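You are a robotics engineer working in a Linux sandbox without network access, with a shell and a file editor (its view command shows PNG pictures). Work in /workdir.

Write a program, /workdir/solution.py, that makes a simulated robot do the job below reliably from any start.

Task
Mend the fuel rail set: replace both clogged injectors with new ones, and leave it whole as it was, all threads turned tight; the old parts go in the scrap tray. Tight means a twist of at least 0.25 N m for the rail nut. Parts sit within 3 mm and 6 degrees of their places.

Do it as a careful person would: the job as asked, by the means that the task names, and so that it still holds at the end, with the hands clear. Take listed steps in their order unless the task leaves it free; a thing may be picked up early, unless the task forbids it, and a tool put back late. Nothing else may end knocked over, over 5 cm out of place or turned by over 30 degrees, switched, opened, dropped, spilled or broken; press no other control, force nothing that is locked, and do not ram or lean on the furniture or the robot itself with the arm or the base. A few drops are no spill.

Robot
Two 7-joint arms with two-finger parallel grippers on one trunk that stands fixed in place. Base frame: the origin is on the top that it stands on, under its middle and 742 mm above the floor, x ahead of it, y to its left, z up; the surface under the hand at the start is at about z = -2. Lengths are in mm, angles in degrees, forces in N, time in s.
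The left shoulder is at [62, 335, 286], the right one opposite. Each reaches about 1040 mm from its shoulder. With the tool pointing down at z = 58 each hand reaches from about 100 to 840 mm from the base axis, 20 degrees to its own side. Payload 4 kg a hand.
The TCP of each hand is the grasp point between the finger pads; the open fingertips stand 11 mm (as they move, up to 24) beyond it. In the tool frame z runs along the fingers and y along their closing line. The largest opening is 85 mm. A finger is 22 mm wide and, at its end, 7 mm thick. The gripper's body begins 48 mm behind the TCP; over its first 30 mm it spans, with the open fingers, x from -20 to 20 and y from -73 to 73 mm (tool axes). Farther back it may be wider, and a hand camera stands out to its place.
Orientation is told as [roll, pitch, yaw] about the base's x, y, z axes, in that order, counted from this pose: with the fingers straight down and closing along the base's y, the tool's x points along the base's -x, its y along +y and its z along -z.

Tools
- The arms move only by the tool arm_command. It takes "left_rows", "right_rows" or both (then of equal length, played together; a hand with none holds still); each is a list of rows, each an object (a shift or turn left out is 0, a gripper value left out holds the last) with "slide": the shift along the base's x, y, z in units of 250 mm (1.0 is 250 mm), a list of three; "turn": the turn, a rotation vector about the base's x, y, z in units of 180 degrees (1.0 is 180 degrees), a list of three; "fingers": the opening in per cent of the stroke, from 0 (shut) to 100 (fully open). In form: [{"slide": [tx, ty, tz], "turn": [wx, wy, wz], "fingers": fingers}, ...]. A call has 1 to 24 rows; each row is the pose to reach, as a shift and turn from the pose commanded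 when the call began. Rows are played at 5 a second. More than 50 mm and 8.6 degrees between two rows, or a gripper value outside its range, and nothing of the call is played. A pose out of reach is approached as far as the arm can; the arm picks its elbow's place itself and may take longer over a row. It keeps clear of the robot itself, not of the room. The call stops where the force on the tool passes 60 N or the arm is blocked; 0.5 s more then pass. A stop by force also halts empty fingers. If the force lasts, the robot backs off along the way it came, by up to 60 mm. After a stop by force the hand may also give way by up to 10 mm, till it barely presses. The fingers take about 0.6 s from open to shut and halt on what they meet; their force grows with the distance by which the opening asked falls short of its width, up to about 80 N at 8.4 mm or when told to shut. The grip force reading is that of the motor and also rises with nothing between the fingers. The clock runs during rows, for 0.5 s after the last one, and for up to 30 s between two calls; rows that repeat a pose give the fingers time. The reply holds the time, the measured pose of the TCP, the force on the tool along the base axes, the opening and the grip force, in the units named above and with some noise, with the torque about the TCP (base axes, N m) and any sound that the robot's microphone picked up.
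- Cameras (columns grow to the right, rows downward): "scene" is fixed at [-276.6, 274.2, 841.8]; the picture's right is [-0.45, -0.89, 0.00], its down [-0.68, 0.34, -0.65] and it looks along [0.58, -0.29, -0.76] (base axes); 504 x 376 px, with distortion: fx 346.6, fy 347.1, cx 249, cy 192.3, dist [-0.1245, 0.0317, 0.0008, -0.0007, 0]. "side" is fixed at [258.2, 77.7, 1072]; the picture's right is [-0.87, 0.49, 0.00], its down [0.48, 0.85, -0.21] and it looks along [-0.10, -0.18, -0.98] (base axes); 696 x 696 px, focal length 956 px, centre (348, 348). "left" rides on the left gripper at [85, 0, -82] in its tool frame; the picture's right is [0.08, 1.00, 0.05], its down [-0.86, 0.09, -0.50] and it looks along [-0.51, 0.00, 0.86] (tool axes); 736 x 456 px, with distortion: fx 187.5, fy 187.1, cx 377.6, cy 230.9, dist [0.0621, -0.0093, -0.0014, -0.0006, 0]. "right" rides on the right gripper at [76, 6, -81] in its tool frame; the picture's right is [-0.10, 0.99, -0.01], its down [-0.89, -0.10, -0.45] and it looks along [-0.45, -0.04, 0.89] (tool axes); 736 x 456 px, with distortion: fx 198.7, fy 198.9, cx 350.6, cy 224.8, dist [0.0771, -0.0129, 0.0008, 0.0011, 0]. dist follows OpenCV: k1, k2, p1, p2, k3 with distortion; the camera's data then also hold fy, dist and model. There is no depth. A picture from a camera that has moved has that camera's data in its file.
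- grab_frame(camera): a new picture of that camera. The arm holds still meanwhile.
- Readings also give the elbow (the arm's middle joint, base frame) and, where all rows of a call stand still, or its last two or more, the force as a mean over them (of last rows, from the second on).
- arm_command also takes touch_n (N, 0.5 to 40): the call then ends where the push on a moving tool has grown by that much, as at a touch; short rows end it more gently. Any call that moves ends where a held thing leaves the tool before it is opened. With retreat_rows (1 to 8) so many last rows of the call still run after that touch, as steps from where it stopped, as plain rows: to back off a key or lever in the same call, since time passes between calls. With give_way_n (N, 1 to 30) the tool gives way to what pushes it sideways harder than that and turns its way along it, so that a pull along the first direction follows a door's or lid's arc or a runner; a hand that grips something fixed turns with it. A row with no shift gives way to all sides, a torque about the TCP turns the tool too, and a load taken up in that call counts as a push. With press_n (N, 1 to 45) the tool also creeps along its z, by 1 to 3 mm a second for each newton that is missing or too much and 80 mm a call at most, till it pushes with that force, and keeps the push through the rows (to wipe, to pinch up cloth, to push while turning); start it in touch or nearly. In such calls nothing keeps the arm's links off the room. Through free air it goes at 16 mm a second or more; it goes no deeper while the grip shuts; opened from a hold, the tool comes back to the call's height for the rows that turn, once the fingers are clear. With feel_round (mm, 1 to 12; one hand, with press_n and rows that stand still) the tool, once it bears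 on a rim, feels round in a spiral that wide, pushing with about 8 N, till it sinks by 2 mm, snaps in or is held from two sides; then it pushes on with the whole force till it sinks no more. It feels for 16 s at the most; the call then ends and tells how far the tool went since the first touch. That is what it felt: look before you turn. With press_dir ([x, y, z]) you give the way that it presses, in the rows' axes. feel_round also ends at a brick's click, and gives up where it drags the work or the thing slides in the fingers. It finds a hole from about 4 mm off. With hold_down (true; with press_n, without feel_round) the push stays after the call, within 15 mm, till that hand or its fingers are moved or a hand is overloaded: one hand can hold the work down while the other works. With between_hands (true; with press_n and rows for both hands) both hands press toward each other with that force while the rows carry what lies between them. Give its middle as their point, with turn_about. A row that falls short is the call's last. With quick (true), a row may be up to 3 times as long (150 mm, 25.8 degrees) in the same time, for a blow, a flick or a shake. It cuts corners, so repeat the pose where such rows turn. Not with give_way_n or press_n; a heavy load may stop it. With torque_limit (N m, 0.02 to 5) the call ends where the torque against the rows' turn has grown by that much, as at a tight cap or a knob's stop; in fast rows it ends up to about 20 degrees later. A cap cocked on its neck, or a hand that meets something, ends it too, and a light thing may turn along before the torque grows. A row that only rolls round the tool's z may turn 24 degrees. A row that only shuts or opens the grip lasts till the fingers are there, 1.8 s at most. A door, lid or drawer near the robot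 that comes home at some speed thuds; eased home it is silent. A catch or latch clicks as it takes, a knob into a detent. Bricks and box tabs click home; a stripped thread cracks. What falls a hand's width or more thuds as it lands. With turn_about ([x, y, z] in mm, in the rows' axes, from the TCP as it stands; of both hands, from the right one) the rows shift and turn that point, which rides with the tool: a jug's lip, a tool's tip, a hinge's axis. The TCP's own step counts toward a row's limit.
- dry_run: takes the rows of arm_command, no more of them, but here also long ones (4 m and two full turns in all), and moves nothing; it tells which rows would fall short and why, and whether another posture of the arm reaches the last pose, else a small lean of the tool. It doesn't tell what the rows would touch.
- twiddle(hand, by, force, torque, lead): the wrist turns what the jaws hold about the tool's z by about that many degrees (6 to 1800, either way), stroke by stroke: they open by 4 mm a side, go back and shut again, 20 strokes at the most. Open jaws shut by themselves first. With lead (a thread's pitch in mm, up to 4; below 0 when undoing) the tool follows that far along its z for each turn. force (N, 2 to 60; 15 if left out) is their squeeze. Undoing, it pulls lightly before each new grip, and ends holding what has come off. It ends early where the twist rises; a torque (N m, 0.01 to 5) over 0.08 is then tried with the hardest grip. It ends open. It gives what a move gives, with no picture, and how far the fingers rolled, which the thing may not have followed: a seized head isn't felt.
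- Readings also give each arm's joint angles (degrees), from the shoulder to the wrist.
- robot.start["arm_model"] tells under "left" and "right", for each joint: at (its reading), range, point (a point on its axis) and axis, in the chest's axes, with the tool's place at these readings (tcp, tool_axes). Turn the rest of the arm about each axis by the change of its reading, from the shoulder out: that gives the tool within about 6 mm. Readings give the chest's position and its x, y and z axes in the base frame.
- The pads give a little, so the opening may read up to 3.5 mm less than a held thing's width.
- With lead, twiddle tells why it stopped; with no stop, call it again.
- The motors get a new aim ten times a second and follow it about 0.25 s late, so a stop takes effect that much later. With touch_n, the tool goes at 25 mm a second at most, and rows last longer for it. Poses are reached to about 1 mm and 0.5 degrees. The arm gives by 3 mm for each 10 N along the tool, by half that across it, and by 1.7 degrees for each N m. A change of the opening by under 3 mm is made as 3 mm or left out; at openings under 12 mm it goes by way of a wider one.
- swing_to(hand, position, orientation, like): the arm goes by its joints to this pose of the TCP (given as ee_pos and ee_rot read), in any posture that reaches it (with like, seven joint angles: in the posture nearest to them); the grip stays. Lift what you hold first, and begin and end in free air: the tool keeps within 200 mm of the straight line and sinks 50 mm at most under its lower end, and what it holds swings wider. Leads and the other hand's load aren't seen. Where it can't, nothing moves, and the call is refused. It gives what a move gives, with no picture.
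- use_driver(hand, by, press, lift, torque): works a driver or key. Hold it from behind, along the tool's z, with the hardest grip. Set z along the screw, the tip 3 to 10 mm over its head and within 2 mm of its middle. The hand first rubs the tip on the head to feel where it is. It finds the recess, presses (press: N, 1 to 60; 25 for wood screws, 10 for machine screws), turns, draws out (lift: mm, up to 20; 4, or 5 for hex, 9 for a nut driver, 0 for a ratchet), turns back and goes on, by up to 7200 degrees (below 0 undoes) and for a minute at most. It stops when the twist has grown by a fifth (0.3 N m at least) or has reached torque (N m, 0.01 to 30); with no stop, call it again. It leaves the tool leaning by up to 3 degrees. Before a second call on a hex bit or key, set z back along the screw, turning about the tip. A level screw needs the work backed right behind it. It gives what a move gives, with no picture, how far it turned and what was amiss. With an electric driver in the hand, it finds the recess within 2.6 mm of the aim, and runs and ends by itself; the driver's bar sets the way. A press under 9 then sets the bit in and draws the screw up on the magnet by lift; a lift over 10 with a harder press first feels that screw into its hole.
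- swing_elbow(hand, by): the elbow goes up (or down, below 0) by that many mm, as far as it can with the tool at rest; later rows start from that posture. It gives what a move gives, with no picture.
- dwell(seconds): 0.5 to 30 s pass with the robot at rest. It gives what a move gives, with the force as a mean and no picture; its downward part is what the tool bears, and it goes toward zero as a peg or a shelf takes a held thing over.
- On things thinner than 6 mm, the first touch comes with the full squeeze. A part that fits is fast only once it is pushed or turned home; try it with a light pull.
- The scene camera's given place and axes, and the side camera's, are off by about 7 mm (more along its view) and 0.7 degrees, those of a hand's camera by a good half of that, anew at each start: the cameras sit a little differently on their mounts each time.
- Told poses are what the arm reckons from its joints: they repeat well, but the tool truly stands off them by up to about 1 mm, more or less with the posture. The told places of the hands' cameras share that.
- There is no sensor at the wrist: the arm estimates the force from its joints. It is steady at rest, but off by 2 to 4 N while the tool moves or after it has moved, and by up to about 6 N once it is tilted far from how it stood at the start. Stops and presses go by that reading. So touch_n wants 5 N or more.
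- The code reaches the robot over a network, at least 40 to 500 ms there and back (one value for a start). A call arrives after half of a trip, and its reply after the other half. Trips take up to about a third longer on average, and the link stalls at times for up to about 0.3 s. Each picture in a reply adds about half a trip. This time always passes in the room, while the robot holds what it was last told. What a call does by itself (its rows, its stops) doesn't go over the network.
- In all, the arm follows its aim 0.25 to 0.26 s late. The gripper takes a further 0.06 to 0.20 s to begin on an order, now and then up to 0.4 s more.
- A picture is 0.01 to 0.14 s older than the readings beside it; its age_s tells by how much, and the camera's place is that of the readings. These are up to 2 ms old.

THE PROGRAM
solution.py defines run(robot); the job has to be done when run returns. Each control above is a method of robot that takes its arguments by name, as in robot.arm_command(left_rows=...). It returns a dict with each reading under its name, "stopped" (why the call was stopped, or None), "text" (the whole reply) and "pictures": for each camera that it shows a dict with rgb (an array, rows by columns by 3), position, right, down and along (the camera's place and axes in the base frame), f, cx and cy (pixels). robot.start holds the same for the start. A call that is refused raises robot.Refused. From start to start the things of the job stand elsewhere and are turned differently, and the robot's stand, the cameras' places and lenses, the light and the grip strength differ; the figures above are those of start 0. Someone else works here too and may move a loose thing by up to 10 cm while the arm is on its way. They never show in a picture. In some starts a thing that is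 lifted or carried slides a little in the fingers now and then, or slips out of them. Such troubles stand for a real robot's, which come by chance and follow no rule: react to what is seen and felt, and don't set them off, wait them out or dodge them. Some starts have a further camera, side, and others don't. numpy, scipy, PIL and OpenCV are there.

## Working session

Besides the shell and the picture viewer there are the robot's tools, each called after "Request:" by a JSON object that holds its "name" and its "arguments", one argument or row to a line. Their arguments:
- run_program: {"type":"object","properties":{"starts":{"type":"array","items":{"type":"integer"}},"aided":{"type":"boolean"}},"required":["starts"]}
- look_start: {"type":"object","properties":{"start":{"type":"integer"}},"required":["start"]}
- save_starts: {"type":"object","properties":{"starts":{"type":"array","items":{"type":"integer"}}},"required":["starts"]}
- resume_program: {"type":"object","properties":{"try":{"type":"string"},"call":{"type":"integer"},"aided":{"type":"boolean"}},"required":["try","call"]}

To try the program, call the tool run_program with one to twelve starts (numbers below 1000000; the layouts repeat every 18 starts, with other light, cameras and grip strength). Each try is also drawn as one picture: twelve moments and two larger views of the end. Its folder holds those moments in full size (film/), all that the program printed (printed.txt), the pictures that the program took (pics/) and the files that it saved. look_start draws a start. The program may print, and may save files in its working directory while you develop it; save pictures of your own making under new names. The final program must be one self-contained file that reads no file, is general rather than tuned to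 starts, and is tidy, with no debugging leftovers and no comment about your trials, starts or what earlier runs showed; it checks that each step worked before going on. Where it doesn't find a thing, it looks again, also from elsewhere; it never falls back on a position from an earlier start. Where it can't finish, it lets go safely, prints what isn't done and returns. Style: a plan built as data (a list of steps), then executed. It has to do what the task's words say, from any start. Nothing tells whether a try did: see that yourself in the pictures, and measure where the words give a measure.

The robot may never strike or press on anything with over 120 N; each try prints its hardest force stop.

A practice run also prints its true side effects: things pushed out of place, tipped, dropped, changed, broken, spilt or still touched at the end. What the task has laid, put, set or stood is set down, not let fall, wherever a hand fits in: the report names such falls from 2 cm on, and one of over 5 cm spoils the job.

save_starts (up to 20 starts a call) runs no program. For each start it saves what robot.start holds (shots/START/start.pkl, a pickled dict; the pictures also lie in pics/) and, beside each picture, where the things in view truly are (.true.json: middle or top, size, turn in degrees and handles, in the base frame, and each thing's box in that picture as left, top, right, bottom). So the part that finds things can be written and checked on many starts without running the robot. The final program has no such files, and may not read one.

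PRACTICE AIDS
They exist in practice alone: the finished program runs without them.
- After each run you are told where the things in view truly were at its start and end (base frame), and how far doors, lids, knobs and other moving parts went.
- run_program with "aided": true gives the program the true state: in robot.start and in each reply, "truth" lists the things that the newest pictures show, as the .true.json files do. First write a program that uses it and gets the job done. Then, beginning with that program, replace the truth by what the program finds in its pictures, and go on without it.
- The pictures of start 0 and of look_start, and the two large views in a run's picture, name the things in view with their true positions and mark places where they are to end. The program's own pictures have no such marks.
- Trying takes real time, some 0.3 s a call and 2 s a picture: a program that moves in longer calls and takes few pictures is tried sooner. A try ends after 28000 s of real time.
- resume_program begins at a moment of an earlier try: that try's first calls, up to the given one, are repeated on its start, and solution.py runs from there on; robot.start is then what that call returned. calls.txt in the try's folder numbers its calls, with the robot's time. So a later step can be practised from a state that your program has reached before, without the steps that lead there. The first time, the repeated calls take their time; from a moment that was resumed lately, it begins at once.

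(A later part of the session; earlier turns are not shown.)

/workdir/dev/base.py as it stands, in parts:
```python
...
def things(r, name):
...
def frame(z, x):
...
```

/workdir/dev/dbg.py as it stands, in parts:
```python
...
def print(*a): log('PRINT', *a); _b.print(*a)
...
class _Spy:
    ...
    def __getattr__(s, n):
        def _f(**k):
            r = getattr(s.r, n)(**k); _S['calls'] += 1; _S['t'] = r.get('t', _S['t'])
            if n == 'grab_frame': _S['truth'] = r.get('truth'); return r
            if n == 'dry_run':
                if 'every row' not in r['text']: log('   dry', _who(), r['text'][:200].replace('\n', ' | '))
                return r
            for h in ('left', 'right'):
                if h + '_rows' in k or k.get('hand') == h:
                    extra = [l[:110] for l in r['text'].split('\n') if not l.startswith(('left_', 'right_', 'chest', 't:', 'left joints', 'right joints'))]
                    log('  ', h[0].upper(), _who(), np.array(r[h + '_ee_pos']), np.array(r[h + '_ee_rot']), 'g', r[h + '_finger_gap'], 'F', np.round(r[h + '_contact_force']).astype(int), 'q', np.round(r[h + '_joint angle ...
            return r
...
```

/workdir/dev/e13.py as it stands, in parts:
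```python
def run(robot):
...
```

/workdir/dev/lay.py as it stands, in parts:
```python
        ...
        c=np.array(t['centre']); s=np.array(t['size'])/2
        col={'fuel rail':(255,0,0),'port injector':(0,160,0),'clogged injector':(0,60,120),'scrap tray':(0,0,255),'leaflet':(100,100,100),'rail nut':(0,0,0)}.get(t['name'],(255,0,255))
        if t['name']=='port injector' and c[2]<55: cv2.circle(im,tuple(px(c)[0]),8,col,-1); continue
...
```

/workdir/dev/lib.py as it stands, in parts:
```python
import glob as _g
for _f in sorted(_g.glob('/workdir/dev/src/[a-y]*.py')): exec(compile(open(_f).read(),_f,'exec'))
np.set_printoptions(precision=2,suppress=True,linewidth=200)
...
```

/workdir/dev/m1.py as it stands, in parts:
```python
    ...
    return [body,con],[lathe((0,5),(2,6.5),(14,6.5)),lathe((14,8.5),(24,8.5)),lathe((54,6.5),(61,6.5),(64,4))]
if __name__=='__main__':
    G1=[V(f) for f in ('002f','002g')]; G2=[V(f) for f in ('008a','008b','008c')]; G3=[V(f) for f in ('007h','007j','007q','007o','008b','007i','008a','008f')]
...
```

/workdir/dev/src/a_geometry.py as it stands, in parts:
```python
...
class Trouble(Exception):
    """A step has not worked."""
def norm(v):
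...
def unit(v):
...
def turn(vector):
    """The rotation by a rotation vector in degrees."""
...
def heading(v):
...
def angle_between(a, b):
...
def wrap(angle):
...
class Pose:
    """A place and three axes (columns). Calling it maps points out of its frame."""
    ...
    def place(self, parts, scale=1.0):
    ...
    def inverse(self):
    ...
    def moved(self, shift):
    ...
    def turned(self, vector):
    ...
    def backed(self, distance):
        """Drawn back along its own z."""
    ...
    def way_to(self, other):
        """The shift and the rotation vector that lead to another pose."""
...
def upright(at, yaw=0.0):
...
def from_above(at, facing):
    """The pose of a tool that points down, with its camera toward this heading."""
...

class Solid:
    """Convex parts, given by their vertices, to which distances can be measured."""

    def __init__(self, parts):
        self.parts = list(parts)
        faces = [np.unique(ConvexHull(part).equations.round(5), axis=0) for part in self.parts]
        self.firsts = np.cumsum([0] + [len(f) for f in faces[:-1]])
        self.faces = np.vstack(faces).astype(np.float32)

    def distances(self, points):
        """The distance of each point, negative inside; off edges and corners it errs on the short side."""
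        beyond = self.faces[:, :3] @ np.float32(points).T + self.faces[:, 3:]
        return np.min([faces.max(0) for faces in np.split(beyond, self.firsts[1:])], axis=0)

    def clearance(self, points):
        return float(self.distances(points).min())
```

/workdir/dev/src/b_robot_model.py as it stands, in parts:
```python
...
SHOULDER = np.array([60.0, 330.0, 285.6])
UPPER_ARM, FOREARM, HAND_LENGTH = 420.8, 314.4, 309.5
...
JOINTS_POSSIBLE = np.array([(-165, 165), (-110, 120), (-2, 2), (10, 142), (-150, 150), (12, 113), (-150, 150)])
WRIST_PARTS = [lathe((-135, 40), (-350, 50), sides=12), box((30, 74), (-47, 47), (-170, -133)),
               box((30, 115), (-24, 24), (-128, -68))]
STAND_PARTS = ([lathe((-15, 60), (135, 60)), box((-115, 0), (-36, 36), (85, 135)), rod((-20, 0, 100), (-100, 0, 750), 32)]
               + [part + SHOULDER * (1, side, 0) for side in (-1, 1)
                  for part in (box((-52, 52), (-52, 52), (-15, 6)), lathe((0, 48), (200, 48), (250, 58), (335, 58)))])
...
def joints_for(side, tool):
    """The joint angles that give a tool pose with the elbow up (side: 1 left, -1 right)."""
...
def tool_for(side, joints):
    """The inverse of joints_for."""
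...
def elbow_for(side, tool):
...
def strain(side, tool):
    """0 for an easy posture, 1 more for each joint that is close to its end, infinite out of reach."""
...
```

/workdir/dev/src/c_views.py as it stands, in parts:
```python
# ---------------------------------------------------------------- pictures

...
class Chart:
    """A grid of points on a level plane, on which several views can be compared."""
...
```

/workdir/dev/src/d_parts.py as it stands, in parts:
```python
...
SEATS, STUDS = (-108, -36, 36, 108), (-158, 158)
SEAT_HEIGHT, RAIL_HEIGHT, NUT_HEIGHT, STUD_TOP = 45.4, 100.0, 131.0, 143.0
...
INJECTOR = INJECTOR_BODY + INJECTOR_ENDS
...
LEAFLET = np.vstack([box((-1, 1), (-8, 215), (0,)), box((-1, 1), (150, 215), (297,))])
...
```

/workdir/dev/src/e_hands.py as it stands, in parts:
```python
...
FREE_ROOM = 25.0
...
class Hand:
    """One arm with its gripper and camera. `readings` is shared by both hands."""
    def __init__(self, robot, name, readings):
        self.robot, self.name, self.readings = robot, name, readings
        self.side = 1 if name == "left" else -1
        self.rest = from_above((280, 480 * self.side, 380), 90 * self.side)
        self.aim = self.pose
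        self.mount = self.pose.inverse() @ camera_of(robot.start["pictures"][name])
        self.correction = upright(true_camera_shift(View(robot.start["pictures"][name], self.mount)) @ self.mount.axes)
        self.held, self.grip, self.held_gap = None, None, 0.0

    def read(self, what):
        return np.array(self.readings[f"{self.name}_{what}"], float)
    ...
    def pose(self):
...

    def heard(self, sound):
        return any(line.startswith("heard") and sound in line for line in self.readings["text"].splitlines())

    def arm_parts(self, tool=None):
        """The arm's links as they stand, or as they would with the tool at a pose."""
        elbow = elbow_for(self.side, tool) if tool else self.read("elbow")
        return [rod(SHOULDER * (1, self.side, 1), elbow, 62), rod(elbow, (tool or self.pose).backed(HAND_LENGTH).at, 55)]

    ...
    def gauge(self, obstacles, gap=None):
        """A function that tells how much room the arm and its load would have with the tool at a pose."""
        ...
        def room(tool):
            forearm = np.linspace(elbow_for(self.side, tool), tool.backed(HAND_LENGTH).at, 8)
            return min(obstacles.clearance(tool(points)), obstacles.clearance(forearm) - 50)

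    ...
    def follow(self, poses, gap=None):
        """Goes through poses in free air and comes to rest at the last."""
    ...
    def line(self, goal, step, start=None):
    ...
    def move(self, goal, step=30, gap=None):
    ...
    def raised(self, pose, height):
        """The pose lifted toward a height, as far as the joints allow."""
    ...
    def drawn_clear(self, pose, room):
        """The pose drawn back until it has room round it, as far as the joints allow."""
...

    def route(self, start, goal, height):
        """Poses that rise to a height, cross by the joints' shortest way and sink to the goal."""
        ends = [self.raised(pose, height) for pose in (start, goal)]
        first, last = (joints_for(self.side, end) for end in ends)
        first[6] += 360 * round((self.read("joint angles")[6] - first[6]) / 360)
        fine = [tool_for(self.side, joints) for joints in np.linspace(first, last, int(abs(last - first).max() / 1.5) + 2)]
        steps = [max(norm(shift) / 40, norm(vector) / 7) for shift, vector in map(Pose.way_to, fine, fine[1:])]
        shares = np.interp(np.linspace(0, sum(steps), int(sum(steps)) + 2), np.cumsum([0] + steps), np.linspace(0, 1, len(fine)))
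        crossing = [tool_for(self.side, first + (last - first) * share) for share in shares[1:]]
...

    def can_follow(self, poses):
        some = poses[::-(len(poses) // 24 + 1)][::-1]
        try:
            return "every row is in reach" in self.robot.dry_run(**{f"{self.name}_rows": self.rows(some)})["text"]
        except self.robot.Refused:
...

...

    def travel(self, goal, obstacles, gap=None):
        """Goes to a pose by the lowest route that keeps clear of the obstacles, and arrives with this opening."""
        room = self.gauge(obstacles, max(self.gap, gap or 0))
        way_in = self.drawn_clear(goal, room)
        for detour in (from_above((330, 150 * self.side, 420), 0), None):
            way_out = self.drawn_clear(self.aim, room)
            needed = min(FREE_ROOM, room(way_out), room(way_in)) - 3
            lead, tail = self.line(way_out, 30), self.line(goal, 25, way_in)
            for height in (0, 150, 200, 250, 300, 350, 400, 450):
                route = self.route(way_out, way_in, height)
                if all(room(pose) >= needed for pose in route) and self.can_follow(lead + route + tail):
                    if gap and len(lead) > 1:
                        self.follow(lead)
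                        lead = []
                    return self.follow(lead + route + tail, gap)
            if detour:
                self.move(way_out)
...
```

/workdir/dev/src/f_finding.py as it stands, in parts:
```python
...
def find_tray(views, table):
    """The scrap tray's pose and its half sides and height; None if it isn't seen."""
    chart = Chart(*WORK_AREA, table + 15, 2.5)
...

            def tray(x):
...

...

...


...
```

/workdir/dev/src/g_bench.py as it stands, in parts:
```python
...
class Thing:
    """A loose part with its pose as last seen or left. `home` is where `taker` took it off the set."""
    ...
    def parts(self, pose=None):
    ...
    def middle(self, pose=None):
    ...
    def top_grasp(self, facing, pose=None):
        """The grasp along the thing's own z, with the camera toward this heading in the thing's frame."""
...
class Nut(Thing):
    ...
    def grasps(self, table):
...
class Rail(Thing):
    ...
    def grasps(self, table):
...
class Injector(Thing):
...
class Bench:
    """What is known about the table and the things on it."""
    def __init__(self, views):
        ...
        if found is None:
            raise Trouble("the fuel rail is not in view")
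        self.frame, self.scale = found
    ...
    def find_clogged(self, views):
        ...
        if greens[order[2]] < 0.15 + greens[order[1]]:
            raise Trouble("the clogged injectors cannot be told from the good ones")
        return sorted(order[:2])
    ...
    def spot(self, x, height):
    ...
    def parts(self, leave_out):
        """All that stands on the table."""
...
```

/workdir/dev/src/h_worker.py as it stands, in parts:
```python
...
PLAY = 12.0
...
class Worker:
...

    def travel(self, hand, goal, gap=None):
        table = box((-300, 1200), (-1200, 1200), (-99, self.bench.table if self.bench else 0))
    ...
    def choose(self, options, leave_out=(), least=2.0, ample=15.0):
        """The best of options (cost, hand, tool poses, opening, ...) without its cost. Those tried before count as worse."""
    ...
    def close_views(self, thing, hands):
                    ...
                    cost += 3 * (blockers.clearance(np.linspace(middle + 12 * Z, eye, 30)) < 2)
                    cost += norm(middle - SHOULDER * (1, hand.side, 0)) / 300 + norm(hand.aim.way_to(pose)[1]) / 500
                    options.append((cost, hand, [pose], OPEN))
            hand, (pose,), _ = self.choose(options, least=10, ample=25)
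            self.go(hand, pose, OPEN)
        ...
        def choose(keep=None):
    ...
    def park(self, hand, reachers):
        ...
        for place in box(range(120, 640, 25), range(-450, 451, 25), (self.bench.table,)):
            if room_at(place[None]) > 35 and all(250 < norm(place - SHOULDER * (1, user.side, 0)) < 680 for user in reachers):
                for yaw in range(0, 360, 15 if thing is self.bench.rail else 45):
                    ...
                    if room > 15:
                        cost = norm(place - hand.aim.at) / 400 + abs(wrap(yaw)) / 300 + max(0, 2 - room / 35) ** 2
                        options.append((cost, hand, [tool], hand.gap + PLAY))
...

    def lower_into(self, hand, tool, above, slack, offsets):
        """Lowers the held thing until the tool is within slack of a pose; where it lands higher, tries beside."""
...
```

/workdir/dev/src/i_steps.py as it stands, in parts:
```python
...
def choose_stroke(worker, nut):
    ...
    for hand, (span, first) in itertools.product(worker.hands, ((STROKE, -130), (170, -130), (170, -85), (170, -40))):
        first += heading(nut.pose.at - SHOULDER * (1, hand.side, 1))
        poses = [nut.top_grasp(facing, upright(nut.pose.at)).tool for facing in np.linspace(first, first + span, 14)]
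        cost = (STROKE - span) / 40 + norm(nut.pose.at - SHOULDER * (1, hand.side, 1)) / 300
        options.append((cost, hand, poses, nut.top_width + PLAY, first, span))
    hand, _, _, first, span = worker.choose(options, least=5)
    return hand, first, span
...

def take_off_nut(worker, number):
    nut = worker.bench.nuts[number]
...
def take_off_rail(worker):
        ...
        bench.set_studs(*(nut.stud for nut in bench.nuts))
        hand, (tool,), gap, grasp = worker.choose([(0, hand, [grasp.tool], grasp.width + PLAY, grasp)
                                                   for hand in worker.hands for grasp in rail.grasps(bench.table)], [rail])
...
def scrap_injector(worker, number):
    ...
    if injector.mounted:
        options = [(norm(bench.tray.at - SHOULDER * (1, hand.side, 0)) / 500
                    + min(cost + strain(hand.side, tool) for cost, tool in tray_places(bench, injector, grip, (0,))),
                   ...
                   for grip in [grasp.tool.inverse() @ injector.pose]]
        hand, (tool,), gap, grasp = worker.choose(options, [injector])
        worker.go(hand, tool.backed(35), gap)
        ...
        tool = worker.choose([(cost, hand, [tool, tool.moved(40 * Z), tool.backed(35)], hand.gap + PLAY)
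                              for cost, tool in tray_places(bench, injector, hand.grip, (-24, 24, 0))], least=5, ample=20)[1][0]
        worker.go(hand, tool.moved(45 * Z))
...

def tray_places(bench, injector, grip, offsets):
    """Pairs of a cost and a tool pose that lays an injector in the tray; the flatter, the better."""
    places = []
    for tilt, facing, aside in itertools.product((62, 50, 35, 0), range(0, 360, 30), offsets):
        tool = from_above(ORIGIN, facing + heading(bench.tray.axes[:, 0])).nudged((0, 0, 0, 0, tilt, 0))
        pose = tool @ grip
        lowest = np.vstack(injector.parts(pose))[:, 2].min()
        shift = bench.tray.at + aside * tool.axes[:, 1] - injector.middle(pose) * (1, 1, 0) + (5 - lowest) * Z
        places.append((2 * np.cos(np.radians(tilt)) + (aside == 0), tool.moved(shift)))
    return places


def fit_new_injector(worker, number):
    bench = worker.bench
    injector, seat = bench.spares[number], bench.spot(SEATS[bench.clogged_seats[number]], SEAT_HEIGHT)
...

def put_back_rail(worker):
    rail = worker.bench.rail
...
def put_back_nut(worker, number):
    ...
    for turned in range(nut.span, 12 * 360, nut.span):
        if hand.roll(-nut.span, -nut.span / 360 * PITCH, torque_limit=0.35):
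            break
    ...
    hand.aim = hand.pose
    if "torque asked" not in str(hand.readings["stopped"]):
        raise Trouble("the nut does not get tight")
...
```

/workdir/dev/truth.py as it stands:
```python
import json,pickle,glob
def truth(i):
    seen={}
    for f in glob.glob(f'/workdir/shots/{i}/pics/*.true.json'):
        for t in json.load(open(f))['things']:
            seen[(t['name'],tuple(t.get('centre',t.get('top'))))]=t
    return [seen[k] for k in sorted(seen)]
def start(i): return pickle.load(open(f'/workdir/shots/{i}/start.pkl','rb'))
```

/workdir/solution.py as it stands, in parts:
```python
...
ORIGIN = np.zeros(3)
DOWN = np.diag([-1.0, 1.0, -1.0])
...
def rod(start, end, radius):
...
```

```bash
cd /workdir/dev && cat > mock.py <<'EOF'
"""kinematic dry run of the plan: planner + python errors only"""
import glob,sys,time
for _f in sorted(glob.glob('/workdir/dev/src/[a-y]*.py')): exec(compile(open(_f).read(),_f,'exec'))
from truth import truth,start
np.set_printoptions(precision=1,suppress=True,linewidth=200)
G=dict(v=False)
def caller(n=2): return sys._getframe(n)
def local(name):
    f=sys._getframe(1)
    while f and name not in f.f_locals: f=f.f_back
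    return f and f.f_locals[name]
class R:
    class Refused(Exception): pass
    def __init__(s,i):
        s.start=start(i%18); s.r={k:v for k,v in s.start.items() if k!='pictures'}; s.t=0; s.notes=[]
        s.p={n:Pose(np.array(s.r[n+'_ee_pos']),Rotation.from_euler('xyz',s.r[n+'_ee_rot'],degrees=True).as_matrix()@DOWN) for n in ('left','right')}
    def put(s,n,p):
        sd=1 if n=='left' else -1; s.p[n]=p
        s.r.update({n+'_ee_pos':p.at,n+'_ee_rot':Rotation.from_matrix(p.axes@DOWN).as_euler('xyz',degrees=True),n+'_joint angles':joints_for(sd,p),n+'_elbow':elbow_for(sd,p),'stopped':None,'text':'heard: snap'}); return dict(s.r)
    def arm_command(s,**k):
        for n in ('left','right'):
            if n+'_rows' in k:
                rows=k[n+'_rows']; assert 1<=len(rows)<=24,len(rows); s.t+=len(rows)/5+.8; p0=last=s.p[n]
                for r in rows:
                    p=p0.moved(np.multiply(r.get('slide',ORIGIN),250)).turned(np.multiply(r.get('turn',ORIGIN),180)); a,b=last.way_to(p); last=p
                    assert norm(a)<=50 and (norm(b)<=8.6 or norm(b)<=24 and norm(np.cross(b,p.axes[:,2]))<.5),(a,b)
                    if 'fingers' in r: s.r[n+'_finger_gap']=r['fingers']*.85 or local('width'); s.t+=.6
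                return s.put(n,p)
    def dry_run(s,**k): return dict(text='every row is in reach')
    def swing_to(s,hand,position,orientation,like):
        s.t+=10; s.notes.append('SWING(%s)'%local('title')); return s.put(hand,Pose(np.array(position),Rotation.from_euler('xyz',orientation,degrees=True).as_matrix()@DOWN))
    def twiddle(s,**k): s.t+=12; return dict(s.r,stopped='torque asked')
class FV:
    def __init__(s,h): s.camera=h.pose@h.mount
    def without(s,p): return s
Hand.view=lambda s,p:FV(s); Hand.look=lambda s:FV(s); true_camera_shift=lambda v:ORIGIN
def feel(s,v,*a,**k):
    c=caller().f_code.co_name; L=caller().f_locals
    d={'park':14,'lower_into':L.get('above'),'take_off_nut':0,'unscrew':0}.get(c)
    s.shift(v if d is None else unit(v)*d,3); return d is not None
Hand.feel=feel; Hand.push=property(lambda s:G.get('push',0)); Hand.is_held_down=lambda s:caller().f_code.co_name not in('take_off_nut','unscrew')
_shift=Hand.shift
def shift(s,v,*a,**k):
    c=caller().f_code.co_name
    if c in('put_back_rail','fit_new_injector'): G['push']=30*(v[2]<0); return False
    return _shift(s,v,*a,**k)
Hand.shift=shift
_roll=Hand.roll
def roll(s,*a,**k): _roll(s,*a,**k); return 'torque_limit' in k and local('turned')>2200
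Hand.roll=roll
for c in (Nut,Rail,Injector): c.find=lambda s,*a:s.pose; c.refit=lambda s,*a:s.pose
Thing.fit_in_hand=lambda s,v,g:g; align=lambda v,sh,sp,*a:(sh(np.zeros(len(sp))),(np.zeros(len(sp)),np.ones(3)))[1]; injector_overlap=lambda *a:0
def binit(s,views):
    i=G['i']; rng=np.random.default_rng(i); T=truth(i%18); g=lambda n:[t for t in T if t['name']==n]
    r=g('fuel rail')[0]; s.scale=sc=r['size'][0]/339; s.frame=upright([*r['centre'][:2],r['centre'][2]-123*sc],r['yaw']); z=s.table
    s.rail=Rail(s.spot(0,RAIL_HEIGHT),sc); s.nuts=[Nut(s.spot(x,NUT_HEIGHT),sc) for x in STUDS]; s.seated=[Injector(s.spot(x,SEAT_HEIGHT),sc) for x in SEATS]
    l=min(g('leaflet'),key=lambda t:t['centre'][0]); s.leaflet=(upright([*l['centre'][:2],z],l['yaw'])@upright(-l['size'][1]/2*Y))(LEAFLET*(l['size'][0]/2+35,1,1))
    s.clogged_seats=sorted(int(np.argmin([norm(x.middle()-t['centre']) for x in s.seated])) for t in g('clogged injector'))
    if len(s.clogged_seats)<2 or i>=18: s.clogged_seats=sorted(rng.choice(4,2,False))
    t=g('scrap tray')[0]; s.tray=upright([*t['centre'][:2],z],t['yaw']); s.tray_size=np.array(t['size'])/(2,2,1); s.holder=s.spot(-rng.uniform(250,290),0)
    def lying(c):
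        A=turn(Z*rng.uniform(0,360))@turn(Y*90)@turn(Z*rng.choice((10,170))); return Pose(np.array([*c[:2],z+9.9*sc])-A[:,2]*32*sc,A)
    s.spares=[]; s.things=[s.rail,*s.nuts,*s.seated]
    for t in [t for t in g('port injector') if t['centre'][2]<55]:
        S=Solid(s.parts([])+STAND_PARTS)
        while True:
            c=t['centre'] if i<18 else s.frame((rng.uniform(-375,86),rng.uniform(-176,164),0))
            P=max([lying(c) for _ in range(12 if i<18 else 1)],key=lambda P:min(3,S.clearance(np.vstack(P.place(INJECTOR,sc)))))
            if i<18 or S.clearance(np.vstack(P.place(INJECTOR,sc)))>2: break
        if i<18 and t['tilt']<20: P=upright([*t['centre'][:2],z],t['yaw'])
        s.spares.append(Injector(P,sc,False)); s.things.append(s.spares[-1])
    s.chart=Chart((60,700),(-480,480),z,5); s.bare=(abs(s.frame.local(s.chart.points)[...,:2])<(520,380)).all(2)
Bench.__init__=binit
_ch=cheapest
def cheapest(options,room_of,*a):
    b=_ch(options,room_of,*a); c=[o[0] for o in options if o[1] is b][0]; f=caller(); f=f.f_back if f.f_code.co_name=='choose' else f
    G['log'].append('%s %s c%.1f r%.0f %s'%(f.f_code.co_name,b[0].name[0] if isinstance(b[0],Hand) else '',c,room_of(b),b[-1].hold if isinstance(b[-1],Grasp) else ''))
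    if G['v']: print('     ',G['log'][-1],(b[1][0] if isinstance(b[0],Hand) else b[0]).at,round(angle_between((b[1][0] if isinstance(b[0],Hand) else b[0]).axes[:,2],-Z)))
    if isinstance(b[-1],Grasp) and b[-1].hold!='top' and f.f_locals.get('keep'): G['r'].notes.append('%s:%s r%.0f'%(b[0].name[0],b[-1].hold,room_of(b)))
    return b
exec(open('/workdir/dev/mock_extra.py').read())
if __name__=='__main__':
    G['v']=len(sys.argv)==2
    for i in map(int,sys.argv[1:]):
        r=R(i); G.update(i=i,log=[],r=r); t=time.time(); print(i,end=' ',flush=True); run(r); print('      sim %.0f cpu %.0f'%(r.t,time.time()-t),*r.notes,flush=True)
EOF
touch mock_extra.py; python3 mock.py 0
```

```text
0 Trouble in the step 'take off the first rail nut': there is no pose with room enough.
Trouble in the step 'take off the first rail nut': there is no pose with room enough.
Trouble in the step 'take off the first rail nut': there is no pose with room enough.
Not done: take off the first rail nut; take off the second rail nut; take off the rail; scrap the first clogged injector; scrap the second clogged injector; fit the first new injector; fit the second new injector; put the rail back; screw the first rail nut tight; screw the second rail nut tight; bring the hands clear.
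      sim 64 cpu 2
```

```bash
cd /workdir/dev && sed -i 's/worker.choose(options, least=5)/worker.choose(options, [nut, worker.bench.rail], ample=6)/' src/i_steps.py && python3 mock.py 0 | cut -c1-200
```

```text
0       choose_stroke l c1.3 r9  [208.9 124.3 149.5] 0
      park l c1.3 r46  [ 445.  -225.    24.7] 0
      choose_stroke r c1.3 r9  [ 261.1 -172.3  149.5] 0
      park r c0.8 r46  [ 495.  -300.    24.7] 0
      take_off_rail l c0.0 r24 top [235. -24. 132.] 0
      park l c2.3 r31  [120.  -75.   36.7] 0
      scrap_injector l c3.7 r41 top [241.  -57.8 118.3] 0
      scrap_injector l c1.6 r20  [ 325.  -311.1   68.4] 35
      scrap_injector l c3.7 r21 top [ 252.9 -125.3  118.3] 0
      scrap_injector l c1.6 r14  [ 286.7 -282.2   68.4] 35
      close_views l c2.9 r29  [ 32.2 207.6 237.2] 0
      close_views l c3.7 r78  [-39.7 207.6 161.3] 25
      choose r c2.8 r25 nozzle [ 39.8 174.6  29.4] 27
      choose r c1.8 r25 nozzle [ 39.8 174.6  29.4] 27
      hand_over  c0.0 r71  [286.1  -4.5 311.4] 45
      close_views l c2.2 r47  [273.1 151.1 127.2] 0
      close_views l c2.4 r37  [273.1 151.1 127.2] 0
      choose r c2.2 r4 nozzle [289.6 146.3  29. ] 16
      choose r c1.2 r4 nozzle [289.6 146.3  29. ] 16
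      hand_over  c0.0 r111  [295.4   1.6 315.7] 41
      close_views r c1.9 r41  [120.  -75.   93.8] 0
      close_views r c2.1 r27  [120.  -75.   93.8] 0
      choose l c0.0 r31 top [120.  -75.   36.7] 0
      choose l c-1.0 r31 top [120.  -75.   36.7] 0
      close_views r c2.1 r53  [ 445. -225.   80.] 0
      close_views r c2.3 r25  [ 445. -225.   80.] 0
      choose l c0.0 r46 top [ 445.  -225.    24.7] 0
      choose l c-1.0 r46 top [ 445.  -225.    24.7] 0
      close_views r c2.2 r57  [ 495. -300.   80.] 0
      close_views r c2.4 r57  [ 495. -300.   80.] 0
      choose r c0.0 r57 top [ 495.  -300.    24.7] 0
      choose r c-1.0 r57 top [ 495.  -300.    24.7] 0
The fuel rail set is mended.
      sim 848 cpu 11 SWING(take off the second rail nut) SWING(fit the first new injector) SWING(fit the first new injector) r:nozzle r25 r:nozzle r4 SWING(screw the first rail nut tight)
```

```bash
cd /workdir/dev && cat > mock_extra.py <<'EOF'
_sw=Hand.swing
def swing(s,g):
    L=caller().f_locals
    if G['v']:
        print('SWING',s.name,L['way_out'].at,'->',L['way_in'].at,L['needed'])
        for h in (200,300,450):
            p=min(s.route(L['way_out'],L['way_in'],h),key=L['room']); O=L['obstacles']; k=np.argmin([s.gauge(Solid([x]))(p) for x in O.parts]); print('    ',h,p.at,joints_for(s.side,p),L['room'](p),k,len(O.parts),O.parts[k].mean(0))
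    _sw(s,g)
Hand.swing=swing
EOF
python3 mock.py 0 | grep -A3 '^SWING' | cut -c1-200
```

```text
SWING left [ 445.  -225.    74.7] -> [280. 480. 380.] 22.0
     200 [554. -35. 287.] [ 36.5  45.5   0.   41.6  -0.   92.9 -16.5] -31.408599853515625 26 93 [532.2 121.1 146.3]
     300 [545.9 -71.3 311.4] [ 39.5  50.1   0.   28.    0.  101.9 -14.8] -6.97735595703125 26 93 [532.2 121.1 146.3]
     450 [543.3 -71.6 323.4] [ 39.7  50.3   0.   25.2   0.  104.5 -14.7] 5.0396728515625 26 93 [532.2 121.1 146.3]
--
SWING left [ 324.6 -231.8  158.5] -> [ 32.2 207.6 237.2] 22.0
     200 [ 14.8 100.2 267.3] [ 90.5  -8.3   0.  122.3  -8.8  65.5  35. ] -16.427978515625 2 93 [-60.  -0. 425.]
     300 [ 15.1 101.4 350.9] [ 90.6 -12.2   0.  109.4  -8.   81.7  32.7] -12.144296646118164 2 93 [-60.  -0. 425.]
     450 [ 16.9 100.7 489.5] [ 91.2 -10.9   0.   82.8  -7.4 106.   28.6] -2.076061248779297 2 93 [-60.  -0. 425.]
--
SWING left [-39.7 207.6 161.3] -> [280. 480. 380.] 22.0
     200 [ 29.5 146.3 227.7] [115.2   3.    0.  123.7   9.9  71.6 -18.3] -15.440025329589844 2 93 [-60.  -0. 425.]
     300 [ 33.1 153.9 311.8] [114.7  -4.4   0.  113.4   9.1  88.9 -14.7] -5.20612907409668 2 93 [-60.  -0. 425.]
     450 [  9.5 166.3 423.5] [125.2  -7.1   0.   95.5  10.5 110.3  -7.8] 5.4647064208984375 2 93 [-60.  -0. 425.]
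--
SWING left [280. 480. 380.] -> [ 445.  -225.    64.7] 22.0
     200 [553.6 -35.1 278.8] [ 36.5  45.4   0.   43.3   0.   91.3 -16.5] -34.95208740234375 26 93 [532.2 121.1 146.3]
     300 [544.2 -70.6 301.9] [ 39.6  49.1   0.   31.7   0.   99.2 -14.8] -13.749420166015625 26 93 [532.2 121.1 146.3]
     450 [542.1 -71.1 314.1] [ 39.8  49.4   0.   28.9  -0.  101.7 -14.7] -4.218719482421875 26 93 [532.2 121.1 146.3]
```

```bash
cd /workdir/dev && python3 - <<'EOF'
p='src/e_hands.py'; s=open(p).read()
a=s.index('    def route('); b=s.index('    def can_follow')
s=s[:a]+'''    def arc(self, start, goal):
        """The poses by which the joints go straight from one pose to another."""
        first, last = joints_for(self.side, start), joints_for(self.side, goal)
        fine = [tool_for(self.side, joints) for joints in np.linspace(first, last, int(abs(last - first).max() / 2) + 2)]
        steps = [max(norm(shift) / 40, norm(vector) / 7) for shift, vector in map(Pose.way_to, fine, fine[1:])]
        shares = np.interp(np.linspace(0, sum(steps), int(sum(steps) + 1.99)), np.cumsum([0] + steps), np.linspace(0, 1, len(fine)))
        return [tool_for(self.side, first + (last - first) * share) for share in shares[1:]]

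    def route(self, start, goal, height, reach):
        """Poses that rise to a height, draw in to a reach, cross and come down to the goal."""
        def drawn_in(pose):
            out = (pose.backed(HAND_LENGTH).at - self.shoulder) * (1, 1, 0)
            return self.raised(pose.moved(unit(out) * min(0, reach - norm(out))), height)

        up, down = self.raised(start, height), self.raised(goal, height)
        arcs = itertools.starmap(self.arc, itertools.pairwise([up, drawn_in(up), drawn_in(down), down]))
        return self.line(up, 40, start) + sum(arcs, []) + self.line(goal, 30, down)

'''+s[b:]
s=s.replace('''            for height in (0, 150, 200, 250, 300, 350, 400, 450):
                route = self.route(way_out, way_in, height)
''','''            for height, reach in itertools.product((0, 120, 200, 260, 330, 420), (np.inf, 420, 280)):
                route = self.route(way_out, way_in, height, reach)
''')
s=s.replace('''        self.rest = from_above(''','''        self.shoulder = SHOULDER * (1, self.side, 1)
        self.rest = from_above(''').replace("rod(SHOULDER * (1, self.side, 1), elbow, 62)","rod(self.shoulder, elbow, 62)")
s=s.replace('''    def heard(self''','''    def reach_to(self, point):
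        return norm((point - self.shoulder)[:2])

    def heard(self''')
open(p,'w').write(s)
p='src/h_worker.py'; s=open(p).read()
s=s.replace("norm(middle - SHOULDER * (1, hand.side, 0))","hand.reach_to(middle)").replace("250 < norm(place - SHOULDER * (1, user.side, 0)) < 680","250 < user.reach_to(place) < 660")
s=s.replace("cost = norm(place - hand.aim.at) / 400 + abs(wrap(yaw)) / 300 + max(0, 2 - room / 35) ** 2","cost = norm(place - hand.aim.at) / 600 + abs(wrap(yaw)) / 400 + max(0, 3 - room / 20) ** 2")
open(p,'w').write(s)
p='src/i_steps.py'; s=open(p).read()
s=s.replace("heading(nut.pose.at - SHOULDER * (1, hand.side, 1))","heading(nut.pose.at - hand.shoulder)").replace("norm(nut.pose.at - SHOULDER * (1, hand.side, 1))","hand.reach_to(nut.pose.at)").replace("norm(bench.tray.at - SHOULDER * (1, hand.side, 0))","hand.reach_to(bench.tray.at)")
s=s.replace("shift = bench.tray.at + aside * tool.axes[:, 1] - injector.middle(pose) * (1, 1, 0) + (5 - lowest) * Z","shift = bench.tray.at + (tool((0, aside, 6)) - injector.middle(pose)) * (1, 1, 0) + (5 - lowest) * Z").replace("least=5, ample=20","least=4, ample=12")
s=s.replace("worker.choose([(0, hand, [grasp.tool], grasp.width + PLAY, grasp)","worker.choose([(hand.reach_to(bench.tray.at) / 1000, hand, [grasp.tool], grasp.width + PLAY, grasp)")
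open(p,'w').write(s)
EOF
(python3 mock.py 0 1 2 3 4 5 6 7 8 > /tmp/m1 2>&1 &  python3 mock.py 9 10 11 12 13 14 15 16 17 > /tmp/m2 2>&1; wait); cat /tmp/m1 /tmp/m2 | grep -v "^Trouble\|^Not done" | cut -c1-200
```

```text
0 The fuel rail set is mended.
      sim 826 cpu 37 SWING(fit the first new injector) SWING(fit the first new injector) r:nozzle r25 r:nozzle r4
1 Trouble in the step 'scrap the first clogged injector': there is no pose with room enough.
      sim 265 cpu 6
2 The fuel rail set is mended.
      sim 785 cpu 31 r:nozzle r8 l:nozzle r20
3 The fuel rail set is mended.
      sim 798 cpu 31 l:nozzle r26 SWING(fit the second new injector) r:nozzle r22
4 The fuel rail set is mended.
      sim 789 cpu 27 r:nozzle r22 r:nozzle r4
5 The fuel rail set is mended.
      sim 789 cpu 34 SWING(fit the first new injector) r:nozzle r31 SWING(fit the first new injector) l:nozzle r9
6 The fuel rail set is mended.
      sim 808 cpu 27 r:nozzle r6 r:nozzle r25
7 The fuel rail set is mended.
      sim 873 cpu 40 r:ends r13 l:nozzle r13 r:nozzle r32
8 The fuel rail set is mended.
      sim 798 cpu 27 l:nozzle r2 SWING(fit the first new injector) r:nozzle r19
9 Trouble in the step 'scrap the first clogged injector': there is no pose with room enough.
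      sim 265 cpu 7
10 The fuel rail set is mended.
      sim 798 cpu 26 l:nozzle r14 r:nozzle r9
11 The fuel rail set is mended.
      sim 767 cpu 28 r:nozzle r31 l:nozzle r6
12 The fuel rail set is mended.
      sim 811 cpu 28 SWING(scrap the second clogged injector) r:nozzle r34 r:nozzle r22
13 The fuel rail set is mended.
      sim 763 cpu 29 r:nozzle r11
14 Trouble in the step 'fit the first new injector': the left arm finds no way to its place.
      sim 476 cpu 45 SWING(fit the first new injector) SWING(fit the first new injector) SWING(fit the first new injector) SWING(fit the first new injector) SWING(fit the first new injector)
15 The fuel rail set is mended.
      sim 786 cpu 29 r:nozzle r21 r:nozzle r36
16 The fuel rail set is mended.
      sim 801 cpu 34 r:nozzle r24 r:nozzle r4
17 The fuel rail set is mended.
      sim 852 cpu 33 l:nozzle r10 r:nozzle r22
```

```bash
cd /workdir/dev && python3 - <<'EOF'
s=open('mock_extra.py').read()
s=s.replace("for h in (200,300,450):","for h in ((260,280),(420,420)):").replace("L['way_in'],h)","L['way_in'],*h)")
open('mock_extra.py','w').write(s)
EOF
(for i in 1 14 3; do python3 mock.py $i > /tmp/m$i.v 2>&1; done & for i in 0 12 5; do python3 mock.py $i > /tmp/m$i.v 2>&1; done; wait); head -9 /tmp/m1.v | cut -c1-150; for i in 14 3 0 12 5; do echo == $i; grep -A2 '^SWING' /tmp/m$i.v | head -7| cut -c1-170; done
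```

```text
1       choose_stroke r c4.4 r9  [198.4 231.8 141.5] 0
      park r c0.9 r39  [ 395.  -125.    17.4] 0
      choose_stroke r c1.3 r9  [229.6 -65.8 141.5] 0
      park r c0.5 r46  [ 445.  -200.    17.4] 0
      take_off_rail r c0.2 r24 top [214.   83.  124.1] 0
      park r c1.1 r40  [ 420.  -300.    29.4] 0
Trouble in the step 'scrap the first clogged injector': there is no pose with room enough.
Trouble in the step 'scrap the first clogged injector': there is no pose with room enough.
Trouble in the step 'scrap the first clogged injector': there is no pose with room enough.
== 14
SWING right [ 44.5 172.8  79.6] -> [ 44.5 172.8  79.6] 22.0
     (260, 280) [ 51.4 -50.1 279.6] [ 91.8  -1.6   0.  113.5  -0.   68.1  62.2] -29.394683837890625 2 93 [-60.  -0. 425.]
     (420, 420) [ 47.1  89.8 439.6] [ 91.8  15.3   0.   64.2  -0.  100.5 111.2] -0.2312793731689453 2 93 [-60.  -0. 425.]
--
SWING left [280. 480. 380.] -> [ 23.2 173.5  67.4] 22.0
     (260, 280) [ 90.3 178.7 274.9] [108.    3.1   0.  120.   14.1  87.3  -4.1] -16.25096893310547 2 93 [-60.  -0. 425.]
     (420, 420) [ 75.4 160.4 383.9] [112.5  -0.3   0.  102.4  15.6 108.3   3.8] -25.932096481323242 2 93 [-60.  -0. 425.]
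== 3
SWING right [ 280. -480.  380.] -> [207.6 392.2  75.7] 22.0
     (260, 280) [162.8 224.7 317.5] [75.8 27.   0.  70.7 -7.2 71.1 31.4] 6.529273986816406 76 93 [ 40.2 316.5 494.6]
     (420, 420) [202.8 373.5 285.8] [75.8 56.1  0.  21.6 -6.4 91.  28.9] 3.8391571044921875 85 93 [221.  480.  416.3]
== 0
SWING left [ 319.1 -277.4   97.1] -> [ 32.2 207.6 237.2] 22.0
     (260, 280) [ 18.1 107.  275.9] [ 68.2  -6.3   0.  124.  -24.4  72.1  88.2] 4.883838653564453 2 93 [-60.  -0. 425.]
     (420, 420) [ 27.5  69.5 448.4] [ 77.5  -5.4   0.   88.2 -16.9 101.5  59.7] -5.56158447265625 2 93 [-60.  -0. 425.]
--
SWING left [-39.7 207.6 161.3] -> [280. 480. 380.] 22.0
     (260, 280) [ 31.7 151.6 278.8] [114.9  -2.1   0.  117.8   9.3  82.3 -16. ] -8.843978881835938 2 93 [-60.  -0. 425.]
     (420, 420) [ 10.5 166.4 417.7] [125.   -7.2   0.   96.7  10.5 109.2  -7.8] 5.685359954833984 2 93 [-60.  -0. 425.]
== 12
SWING left [ 192.1 -252.9   93. ] -> [271.6 -49.9 148.6] 13.195243835449219
     (260, 280) [ 192.1 -252.9  237. ] [ 93.4  33.6   0.   84.   40.3  56.1 -90.7] 8.80621337890625 76 93 [  40.2 -316.5  494.6]
     (420, 420) [ 192.1 -252.9  244.1] [ 93.4  33.2   0.   83.3  39.9  56.9 -89.8] 8.958816528320312 76 93 [  40.2 -316.5  494.6]
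== 5
SWING right [ 280. -480.  380.] -> [196.9 402.   77.8] 22.0
     (260, 280) [153.4 233.7 316.1] [76.4 28.4  0.  68.6 -8.2 72.4 36.4] -11.282981872558594 76 93 [ 40.2 316.5 494.6]
     (420, 420) [151.4 214.6 416.1] [76.4 25.9  0.  54.3 -7.3 89.  33.9] -1.4117317199707031 76 93 [ 40.2 316.5 494.6]
--
SWING right [192.4 413.6  54.2] -> [295.2  -0.7 308. ] 22.0
     (260, 280) [147.  225.7 296.9] [77.  27.6  0.  73.5 -8.1 68.3 36.3] -17.03064727783203 71 88 [ 40.2 316.5 494.6]
     (420, 420) [146.  213.1 407.5] [77.  25.2  0.  57.  -7.2 87.  33.6] -6.880943298339844 71 88 [ 40.2 316.5 494.6]
```

```bash
cd /workdir/dev && python3 - <<'EOF'
p='src/a_geometry.py'; s=open(p).read()
a=s.index('class Solid')
s=s[:a]+'''class Solid:
    """Convex parts, given by their vertices, to which distances can be measured."""

    def __init__(self, parts):
        self.parts = list(parts)
        self.faces = [np.unique(ConvexHull(part).equations.round(5), axis=0) for part in self.parts]
        self.lows, self.highs = (np.array([bound(part, axis=0) for part in self.parts]) for bound in (np.min, np.max))

    def clearance(self, points, enough=60.0):
        """The least distance of the points, negative inside; off edges and corners it errs on the short side."""
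        points = np.ascontiguousarray(points.T)
        apart = np.maximum(self.lows - points.max(1), points.min(1) - self.highs).max(1)
        for k in np.argsort(apart):
            if apart[k] >= enough:
                break
            outside = np.maximum(self.lows[k, :, None] - points, points - self.highs[k, :, None]).max(0)
            near = outside < enough
            beyond = (self.faces[k][:, :3] @ points[:, near] + self.faces[k][:, 3:]).max(0)
            enough = np.maximum(beyond, outside[near]).min(initial=enough)
        return float(enough)
'''
open(p,'w').write(s)
p='src/e_hands.py'; s=open(p).read()
s=s.replace("return min(obstacles.clearance(tool(points)), obstacles.clearance(forearm) - 50)","return obstacles.clearance(tool(points), obstacles.clearance(forearm, 105) - 50)")
a=s.index('    def arc('); b=s.index('    def can_follow')
s=s[:a]+'''    def arc(self, first, last):
        """The tool poses by which the joints go straight from one posture to another."""
        fine = [tool_for(self.side, joints) for joints in np.linspace(first, last, int(abs(last - first).max() / 3) + 2)]
        steps = [max(norm(shift) / 40, norm(vector) / 7) for shift, vector in map(Pose.way_to, fine, fine[1:])]
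        shares = np.interp(np.linspace(0, sum(steps), int(sum(steps) + 1.99)), np.cumsum([0] + steps), np.linspace(0, 1, len(fine)))
        return [tool_for(self.side, first + (last - first) * share) for share in shares[1:]]

    def search(self, first, last, is_free):
        """A free route between postures, from trees of short moves grown at both ends; None if they do not meet."""
        def nearest(tree, joints):
            return min(tree, key=lambda path: norm((path[-1] - joints) * JOINT_LEVERS))

        trees = [[first]], [[last]]
        for count in range(1200):
            target = self.random.uniform(*JOINTS_POSSIBLE.T)
            path = nearest(trees[count % 2], target)
            path = path + [path[-1] + (target - path[-1]) * min(1, self.random.uniform(4, 25) / norm((target - path[-1]) * JOINT_LEVERS))]
            if is_free(self.arc(*path[-2:])):
                trees[count % 2].append(path)
                rest = nearest(trees[1 - count % 2], path[-1])
                if is_free(self.arc(path[-1], rest[-1])):
                    path, route = (rest + path[::-1] if count % 2 else path + rest[::-1]), []
                    while len(path) > 1:
                        far = next(k for k in range(len(path) - 1, 0, -1) if k == 1 or is_free(self.arc(path[0], path[k])))
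                        route, path = route + self.arc(path[0], path[far]), path[far:]
                    return route
        return None

    def routes(self, start, goal, room):
        """Free routes between two poses: first those that rise, cross and sink, the lowest first; then searched ones."""
        def is_free(route):
            return all(-120 < pose.at[0] < 720 and abs(pose.at[1]) < 660 and room(pose) >= needed
                       for pose in route[1::2] + route[::2])

        needed = min(FREE_ROOM, room(start), room(goal)) - 3
        for height in (0, 120, 180, 240, 320, 420):
            up, down = self.raised(start, height), self.raised(goal, height)
            crossing = self.arc(joints_for(self.side, up), joints_for(self.side, down))
            route = self.line(up, 40, start) + crossing + self.line(goal, 30, down)
            if is_free(route):
                yield route
        for needed in (needed, needed, min(needed, 12)):
            route = self.search(joints_for(self.side, start), joints_for(self.side, goal), is_free)
            if route:
                yield route

'''+s[b:]
a=s.index('    def travel(')
s=s[:a]+'''    def travel(self, goal, obstacles, gap=None):
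        """Goes to a pose, clear of the obstacles, and arrives with this opening."""
        gauges = [self.gauge(obstacles, opening) for opening in {round(self.gap), round(gap or self.gap)}]

        def room(pose):
            return min(gauge(pose) for gauge in gauges)

        way_out, way_in = self.drawn_clear(self.aim, room), self.drawn_clear(goal, room)
        if way_out is not self.aim:
            self.move(way_out)
        for route in self.routes(way_out, way_in, room):
            route += self.line(goal, 25, way_in)
            if self.can_follow(route):
                return self.follow(route, gap)
        raise Trouble(f"the {self.name} arm finds no way to its place")
'''
s=s.replace("        self.held, self.grip, self.held_gap = None, None, 0.0\n","        self.held, self.grip, self.held_gap = None, None, 0.0\n        self.random = np.random.default_rng(0)\n")
open(p,'w').write(s)
p='src/b_robot_model.py'; s=open(p).read()
s=s.replace("WRIST_PARTS =","JOINT_LEVERS = np.array([1, 1, 0, 0.8, 0.5, 0.6, 0.25])\nWRIST_PARTS =",1)
open(p,'w').write(s)
p='src/h_worker.py'; s=open(p).read()
s=s.replace("hand.reach_to(middle) / 300","hand.reach_to(middle) / 600").replace("self.choose(options, least=10, ample=25)","self.choose(options, least=10, ample=45)")
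open(p,'w').write(s)
open('mock_extra.py','w').write('''
_se=Hand.search
def search(s,*a):
    t=time.time(); r=_se(s,*a); G['r'].notes.append('S%s/%.0fs'%(r and len(r),time.time()-t)); return r
Hand.search=search
''')
EOF
cat > t5.py <<'EOF'
import mock
from mock import *
c0=mock._ch
def ch(o,room,*a):
    try: return c0(o,room,*a)
    except Trouble:
        for c,x in o: print(round(c,1),x[0].name,joints_for(x[0].side,x[1][0]),room(x))
        raise SystemExit
mock._ch=ch
r=R(1); G.update(i=1,log=[],r=r); run(r)
EOF
python3 t5.py | head -30
```

```text
inf left [ 45.4   8.8   0.  144.8   0.   26.4  38.6] 21.115105952532986
inf left [ 45.4   8.8   0.  144.8   0.   26.4   8.6] 15.137860429797968
inf left [ 45.4   8.8   0.  144.8   0.   26.4 -21.4] 7.6004995151323556
inf left [ 45.4   8.8   0.  144.8   0.   26.4 -51.4] 6.040518394399726
inf left [ 45.4   8.8   0.  144.8   0.   26.4 -81.4] 7.5987478393166725
inf left [  45.4    8.8    0.   144.8    0.    26.4 -111.4] 15.137860429797968
inf left [  45.4    8.8    0.   144.8    0.    26.4 -141.4] 21.115105952532986
inf left [  45.4    8.8    0.   144.8    0.    26.4 -171.4] 15.137860429797968
inf left [ 45.4   8.8   0.  144.8   0.   26.4 158.6] 7.600499515132384
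inf left [ 45.4   8.8   0.  144.8   0.   26.4 128.6] 6.040518394399726
inf left [ 45.4   8.8   0.  144.8   0.   26.4  98.6] 7.5987478393166725
inf left [ 45.4   8.8   0.  144.8   0.   26.4  68.6] 15.137860429797968
inf right [  74.4   41.3    0.    84.    -0.    54.7 -158.4] 21.115105952532986
inf right [  74.4   41.3    0.    84.    -0.    54.7 -128.4] 15.137860429797968
inf right [ 74.4  41.3   0.   84.   -0.   54.7 -98.4] 7.6004995151323556
inf right [ 74.4  41.3   0.   84.   -0.   54.7 -68.4] 6.040518394399726
inf right [ 74.4  41.3   0.   84.   -0.   54.7 -38.4] 7.5987478393166725
inf right [74.4 41.3  0.  84.  -0.  54.7 -8.4] 15.137860429797968
inf right [74.4 41.3  0.  84.  -0.  54.7 21.6] 21.115105952532986
inf right [74.4 41.3  0.  84.  -0.  54.7 51.6] 15.137860429797968
inf right [74.4 41.3  0.  84.  -0.  54.7 81.6] 7.600499515132384
inf right [ 74.4  41.3   0.   84.   -0.   54.7 111.6] 6.040518394399726
inf right [ 74.4  41.3   0.   84.   -0.   54.7 141.6] 7.5987478393166725
inf right [ 74.4  41.3   0.   84.   -0.   54.7 171.6] 15.137860429797968
```

```bash
cd /workdir/dev && python3 - <<'EOF'
p='src/i_steps.py'; s=open(p).read()
a=s.index('def tray_places'); b=s.index('def fit_new_injector')
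s=s[:a]+'''def tray_places(bench, injector, grip, offsets):
    """Pairs of a cost and a tool pose that lays an injector in the tray; the flatter, the better."""
    places = []
    for tilt, way, roll in itertools.product((62, 52, 40, 25, 0), range(0, 360, 30), range(0, 360, 45)):
        ahead, across = turn(Z * way) @ bench.tray.axes[:, 0], turn(Z * way) @ bench.tray.axes[:, 1]
        tool = from_above(ORIGIN, heading(ahead) + roll).turned(across * -tilt)
        lowest = np.vstack(injector.parts(tool @ grip))[:, 2].min()
        tool = tool.moved(bench.tray.at - injector.middle(tool @ grip) * (1, 1, 0) + (5 - lowest) * Z)
        cost = 3 * np.cos(np.radians(tilt)) + 0.5 * abs(tool.axes[2, 1])
        places += [(cost + (aside == 0), tool.moved(aside * across)) for aside in offsets]
    return places


'''+s[b:]
a=s.index('        options = [(hand.reach_to(bench.tray.at) / 500'); b=s.index('        hand, (tool,), gap, grasp = worker.choose(options, [injector])')
s=s[:a]+'''        places = tray_places(bench, injector, injector.top_grasp(0, upright(ORIGIN)).tool.inverse(), (0,))
        costs = {hand: min(cost + strain(hand.side, tool) for cost, tool in places) for hand in worker.hands}
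        options = [(costs[hand], hand, [grasp.tool], grasp.width + PLAY, grasp)
                   for hand in worker.hands for grasp in injector.grasps(bench.table)]
'''+s[b:]
open(p,'w').write(s)
EOF
cat > mall.sh <<'EOF'
a=${1:-0}; n=${2:-18}; export OMP_NUM_THREADS=1 OPENBLAS_NUM_THREADS=1
(python3 mock.py $(seq $a $((a+n/2-1))) > /tmp/m1 2>&1 &  python3 mock.py $(seq $((a+n/2)) $((a+n-1))) > /tmp/m2 2>&1; wait); cat /tmp/m1 /tmp/m2 | grep -v "^Trouble\|^Not done" | sed -z 's/The fuel rail set is mended.\n */ok /g' | cut -c1-200
EOF
time bash mall.sh
```

```text
0 ok sim 816 cpu 12 SNone/4s S44/2s r:nozzle r25 r:nozzle r4
1 ok sim 812 cpu 6 l:nozzle r14 r:nozzle r11 S14/0s
2 ok sim 807 cpu 5 S34/0s r:nozzle r8 l:nozzle r20
3 ok sim 802 cpu 6 l:nozzle r26 S35/0s r:nozzle r22
4 ok sim 814 cpu 6 S26/0s r:nozzle r22 r:nozzle r4 S22/0s
5 ok sim 812 cpu 6 S38/0s r:nozzle r31 S31/0s l:nozzle r9
6 ok sim 815 cpu 6 S33/0s r:nozzle r6 r:nozzle r26
7 ok sim 877 cpu 7 S30/0s r:ends r12 l:nozzle r14 S44/0s r:nozzle r32 S43/0s
8 ok sim 791 cpu 6 l:nozzle r2 S30/0s r:nozzle r19
9 ok sim 894 cpu 7 r:ends r21 S26/0s l:nozzle r4 r:nozzle r26 S28/0s S28/0s
10 ok sim 797 cpu 5 l:nozzle r14 r:nozzle r9
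11 ok sim 764 cpu 5 r:nozzle r31 l:nozzle r6
12 ok sim 812 cpu 6 r:nozzle r34 r:nozzle r25
13 ok sim 783 cpu 5 S32/0s r:nozzle r11
14 ok sim 870 cpu 11 S44/0s S52/3s l:nozzle r4 S49/1s r:nozzle r6 S26/0s S20/0s
15 ok sim 796 cpu 6 S20/0s S16/0s r:nozzle r14 r:nozzle r36
16 ok sim 810 cpu 5 S26/0s r:nozzle r29 r:nozzle r4
17 ok sim 847 cpu 7 S21/0s l:nozzle r10 r:nozzle r24 S45/0s S66/0s S39/0s
real	0m58.731s
user	1m55.188s
sys	0m0.256s
```

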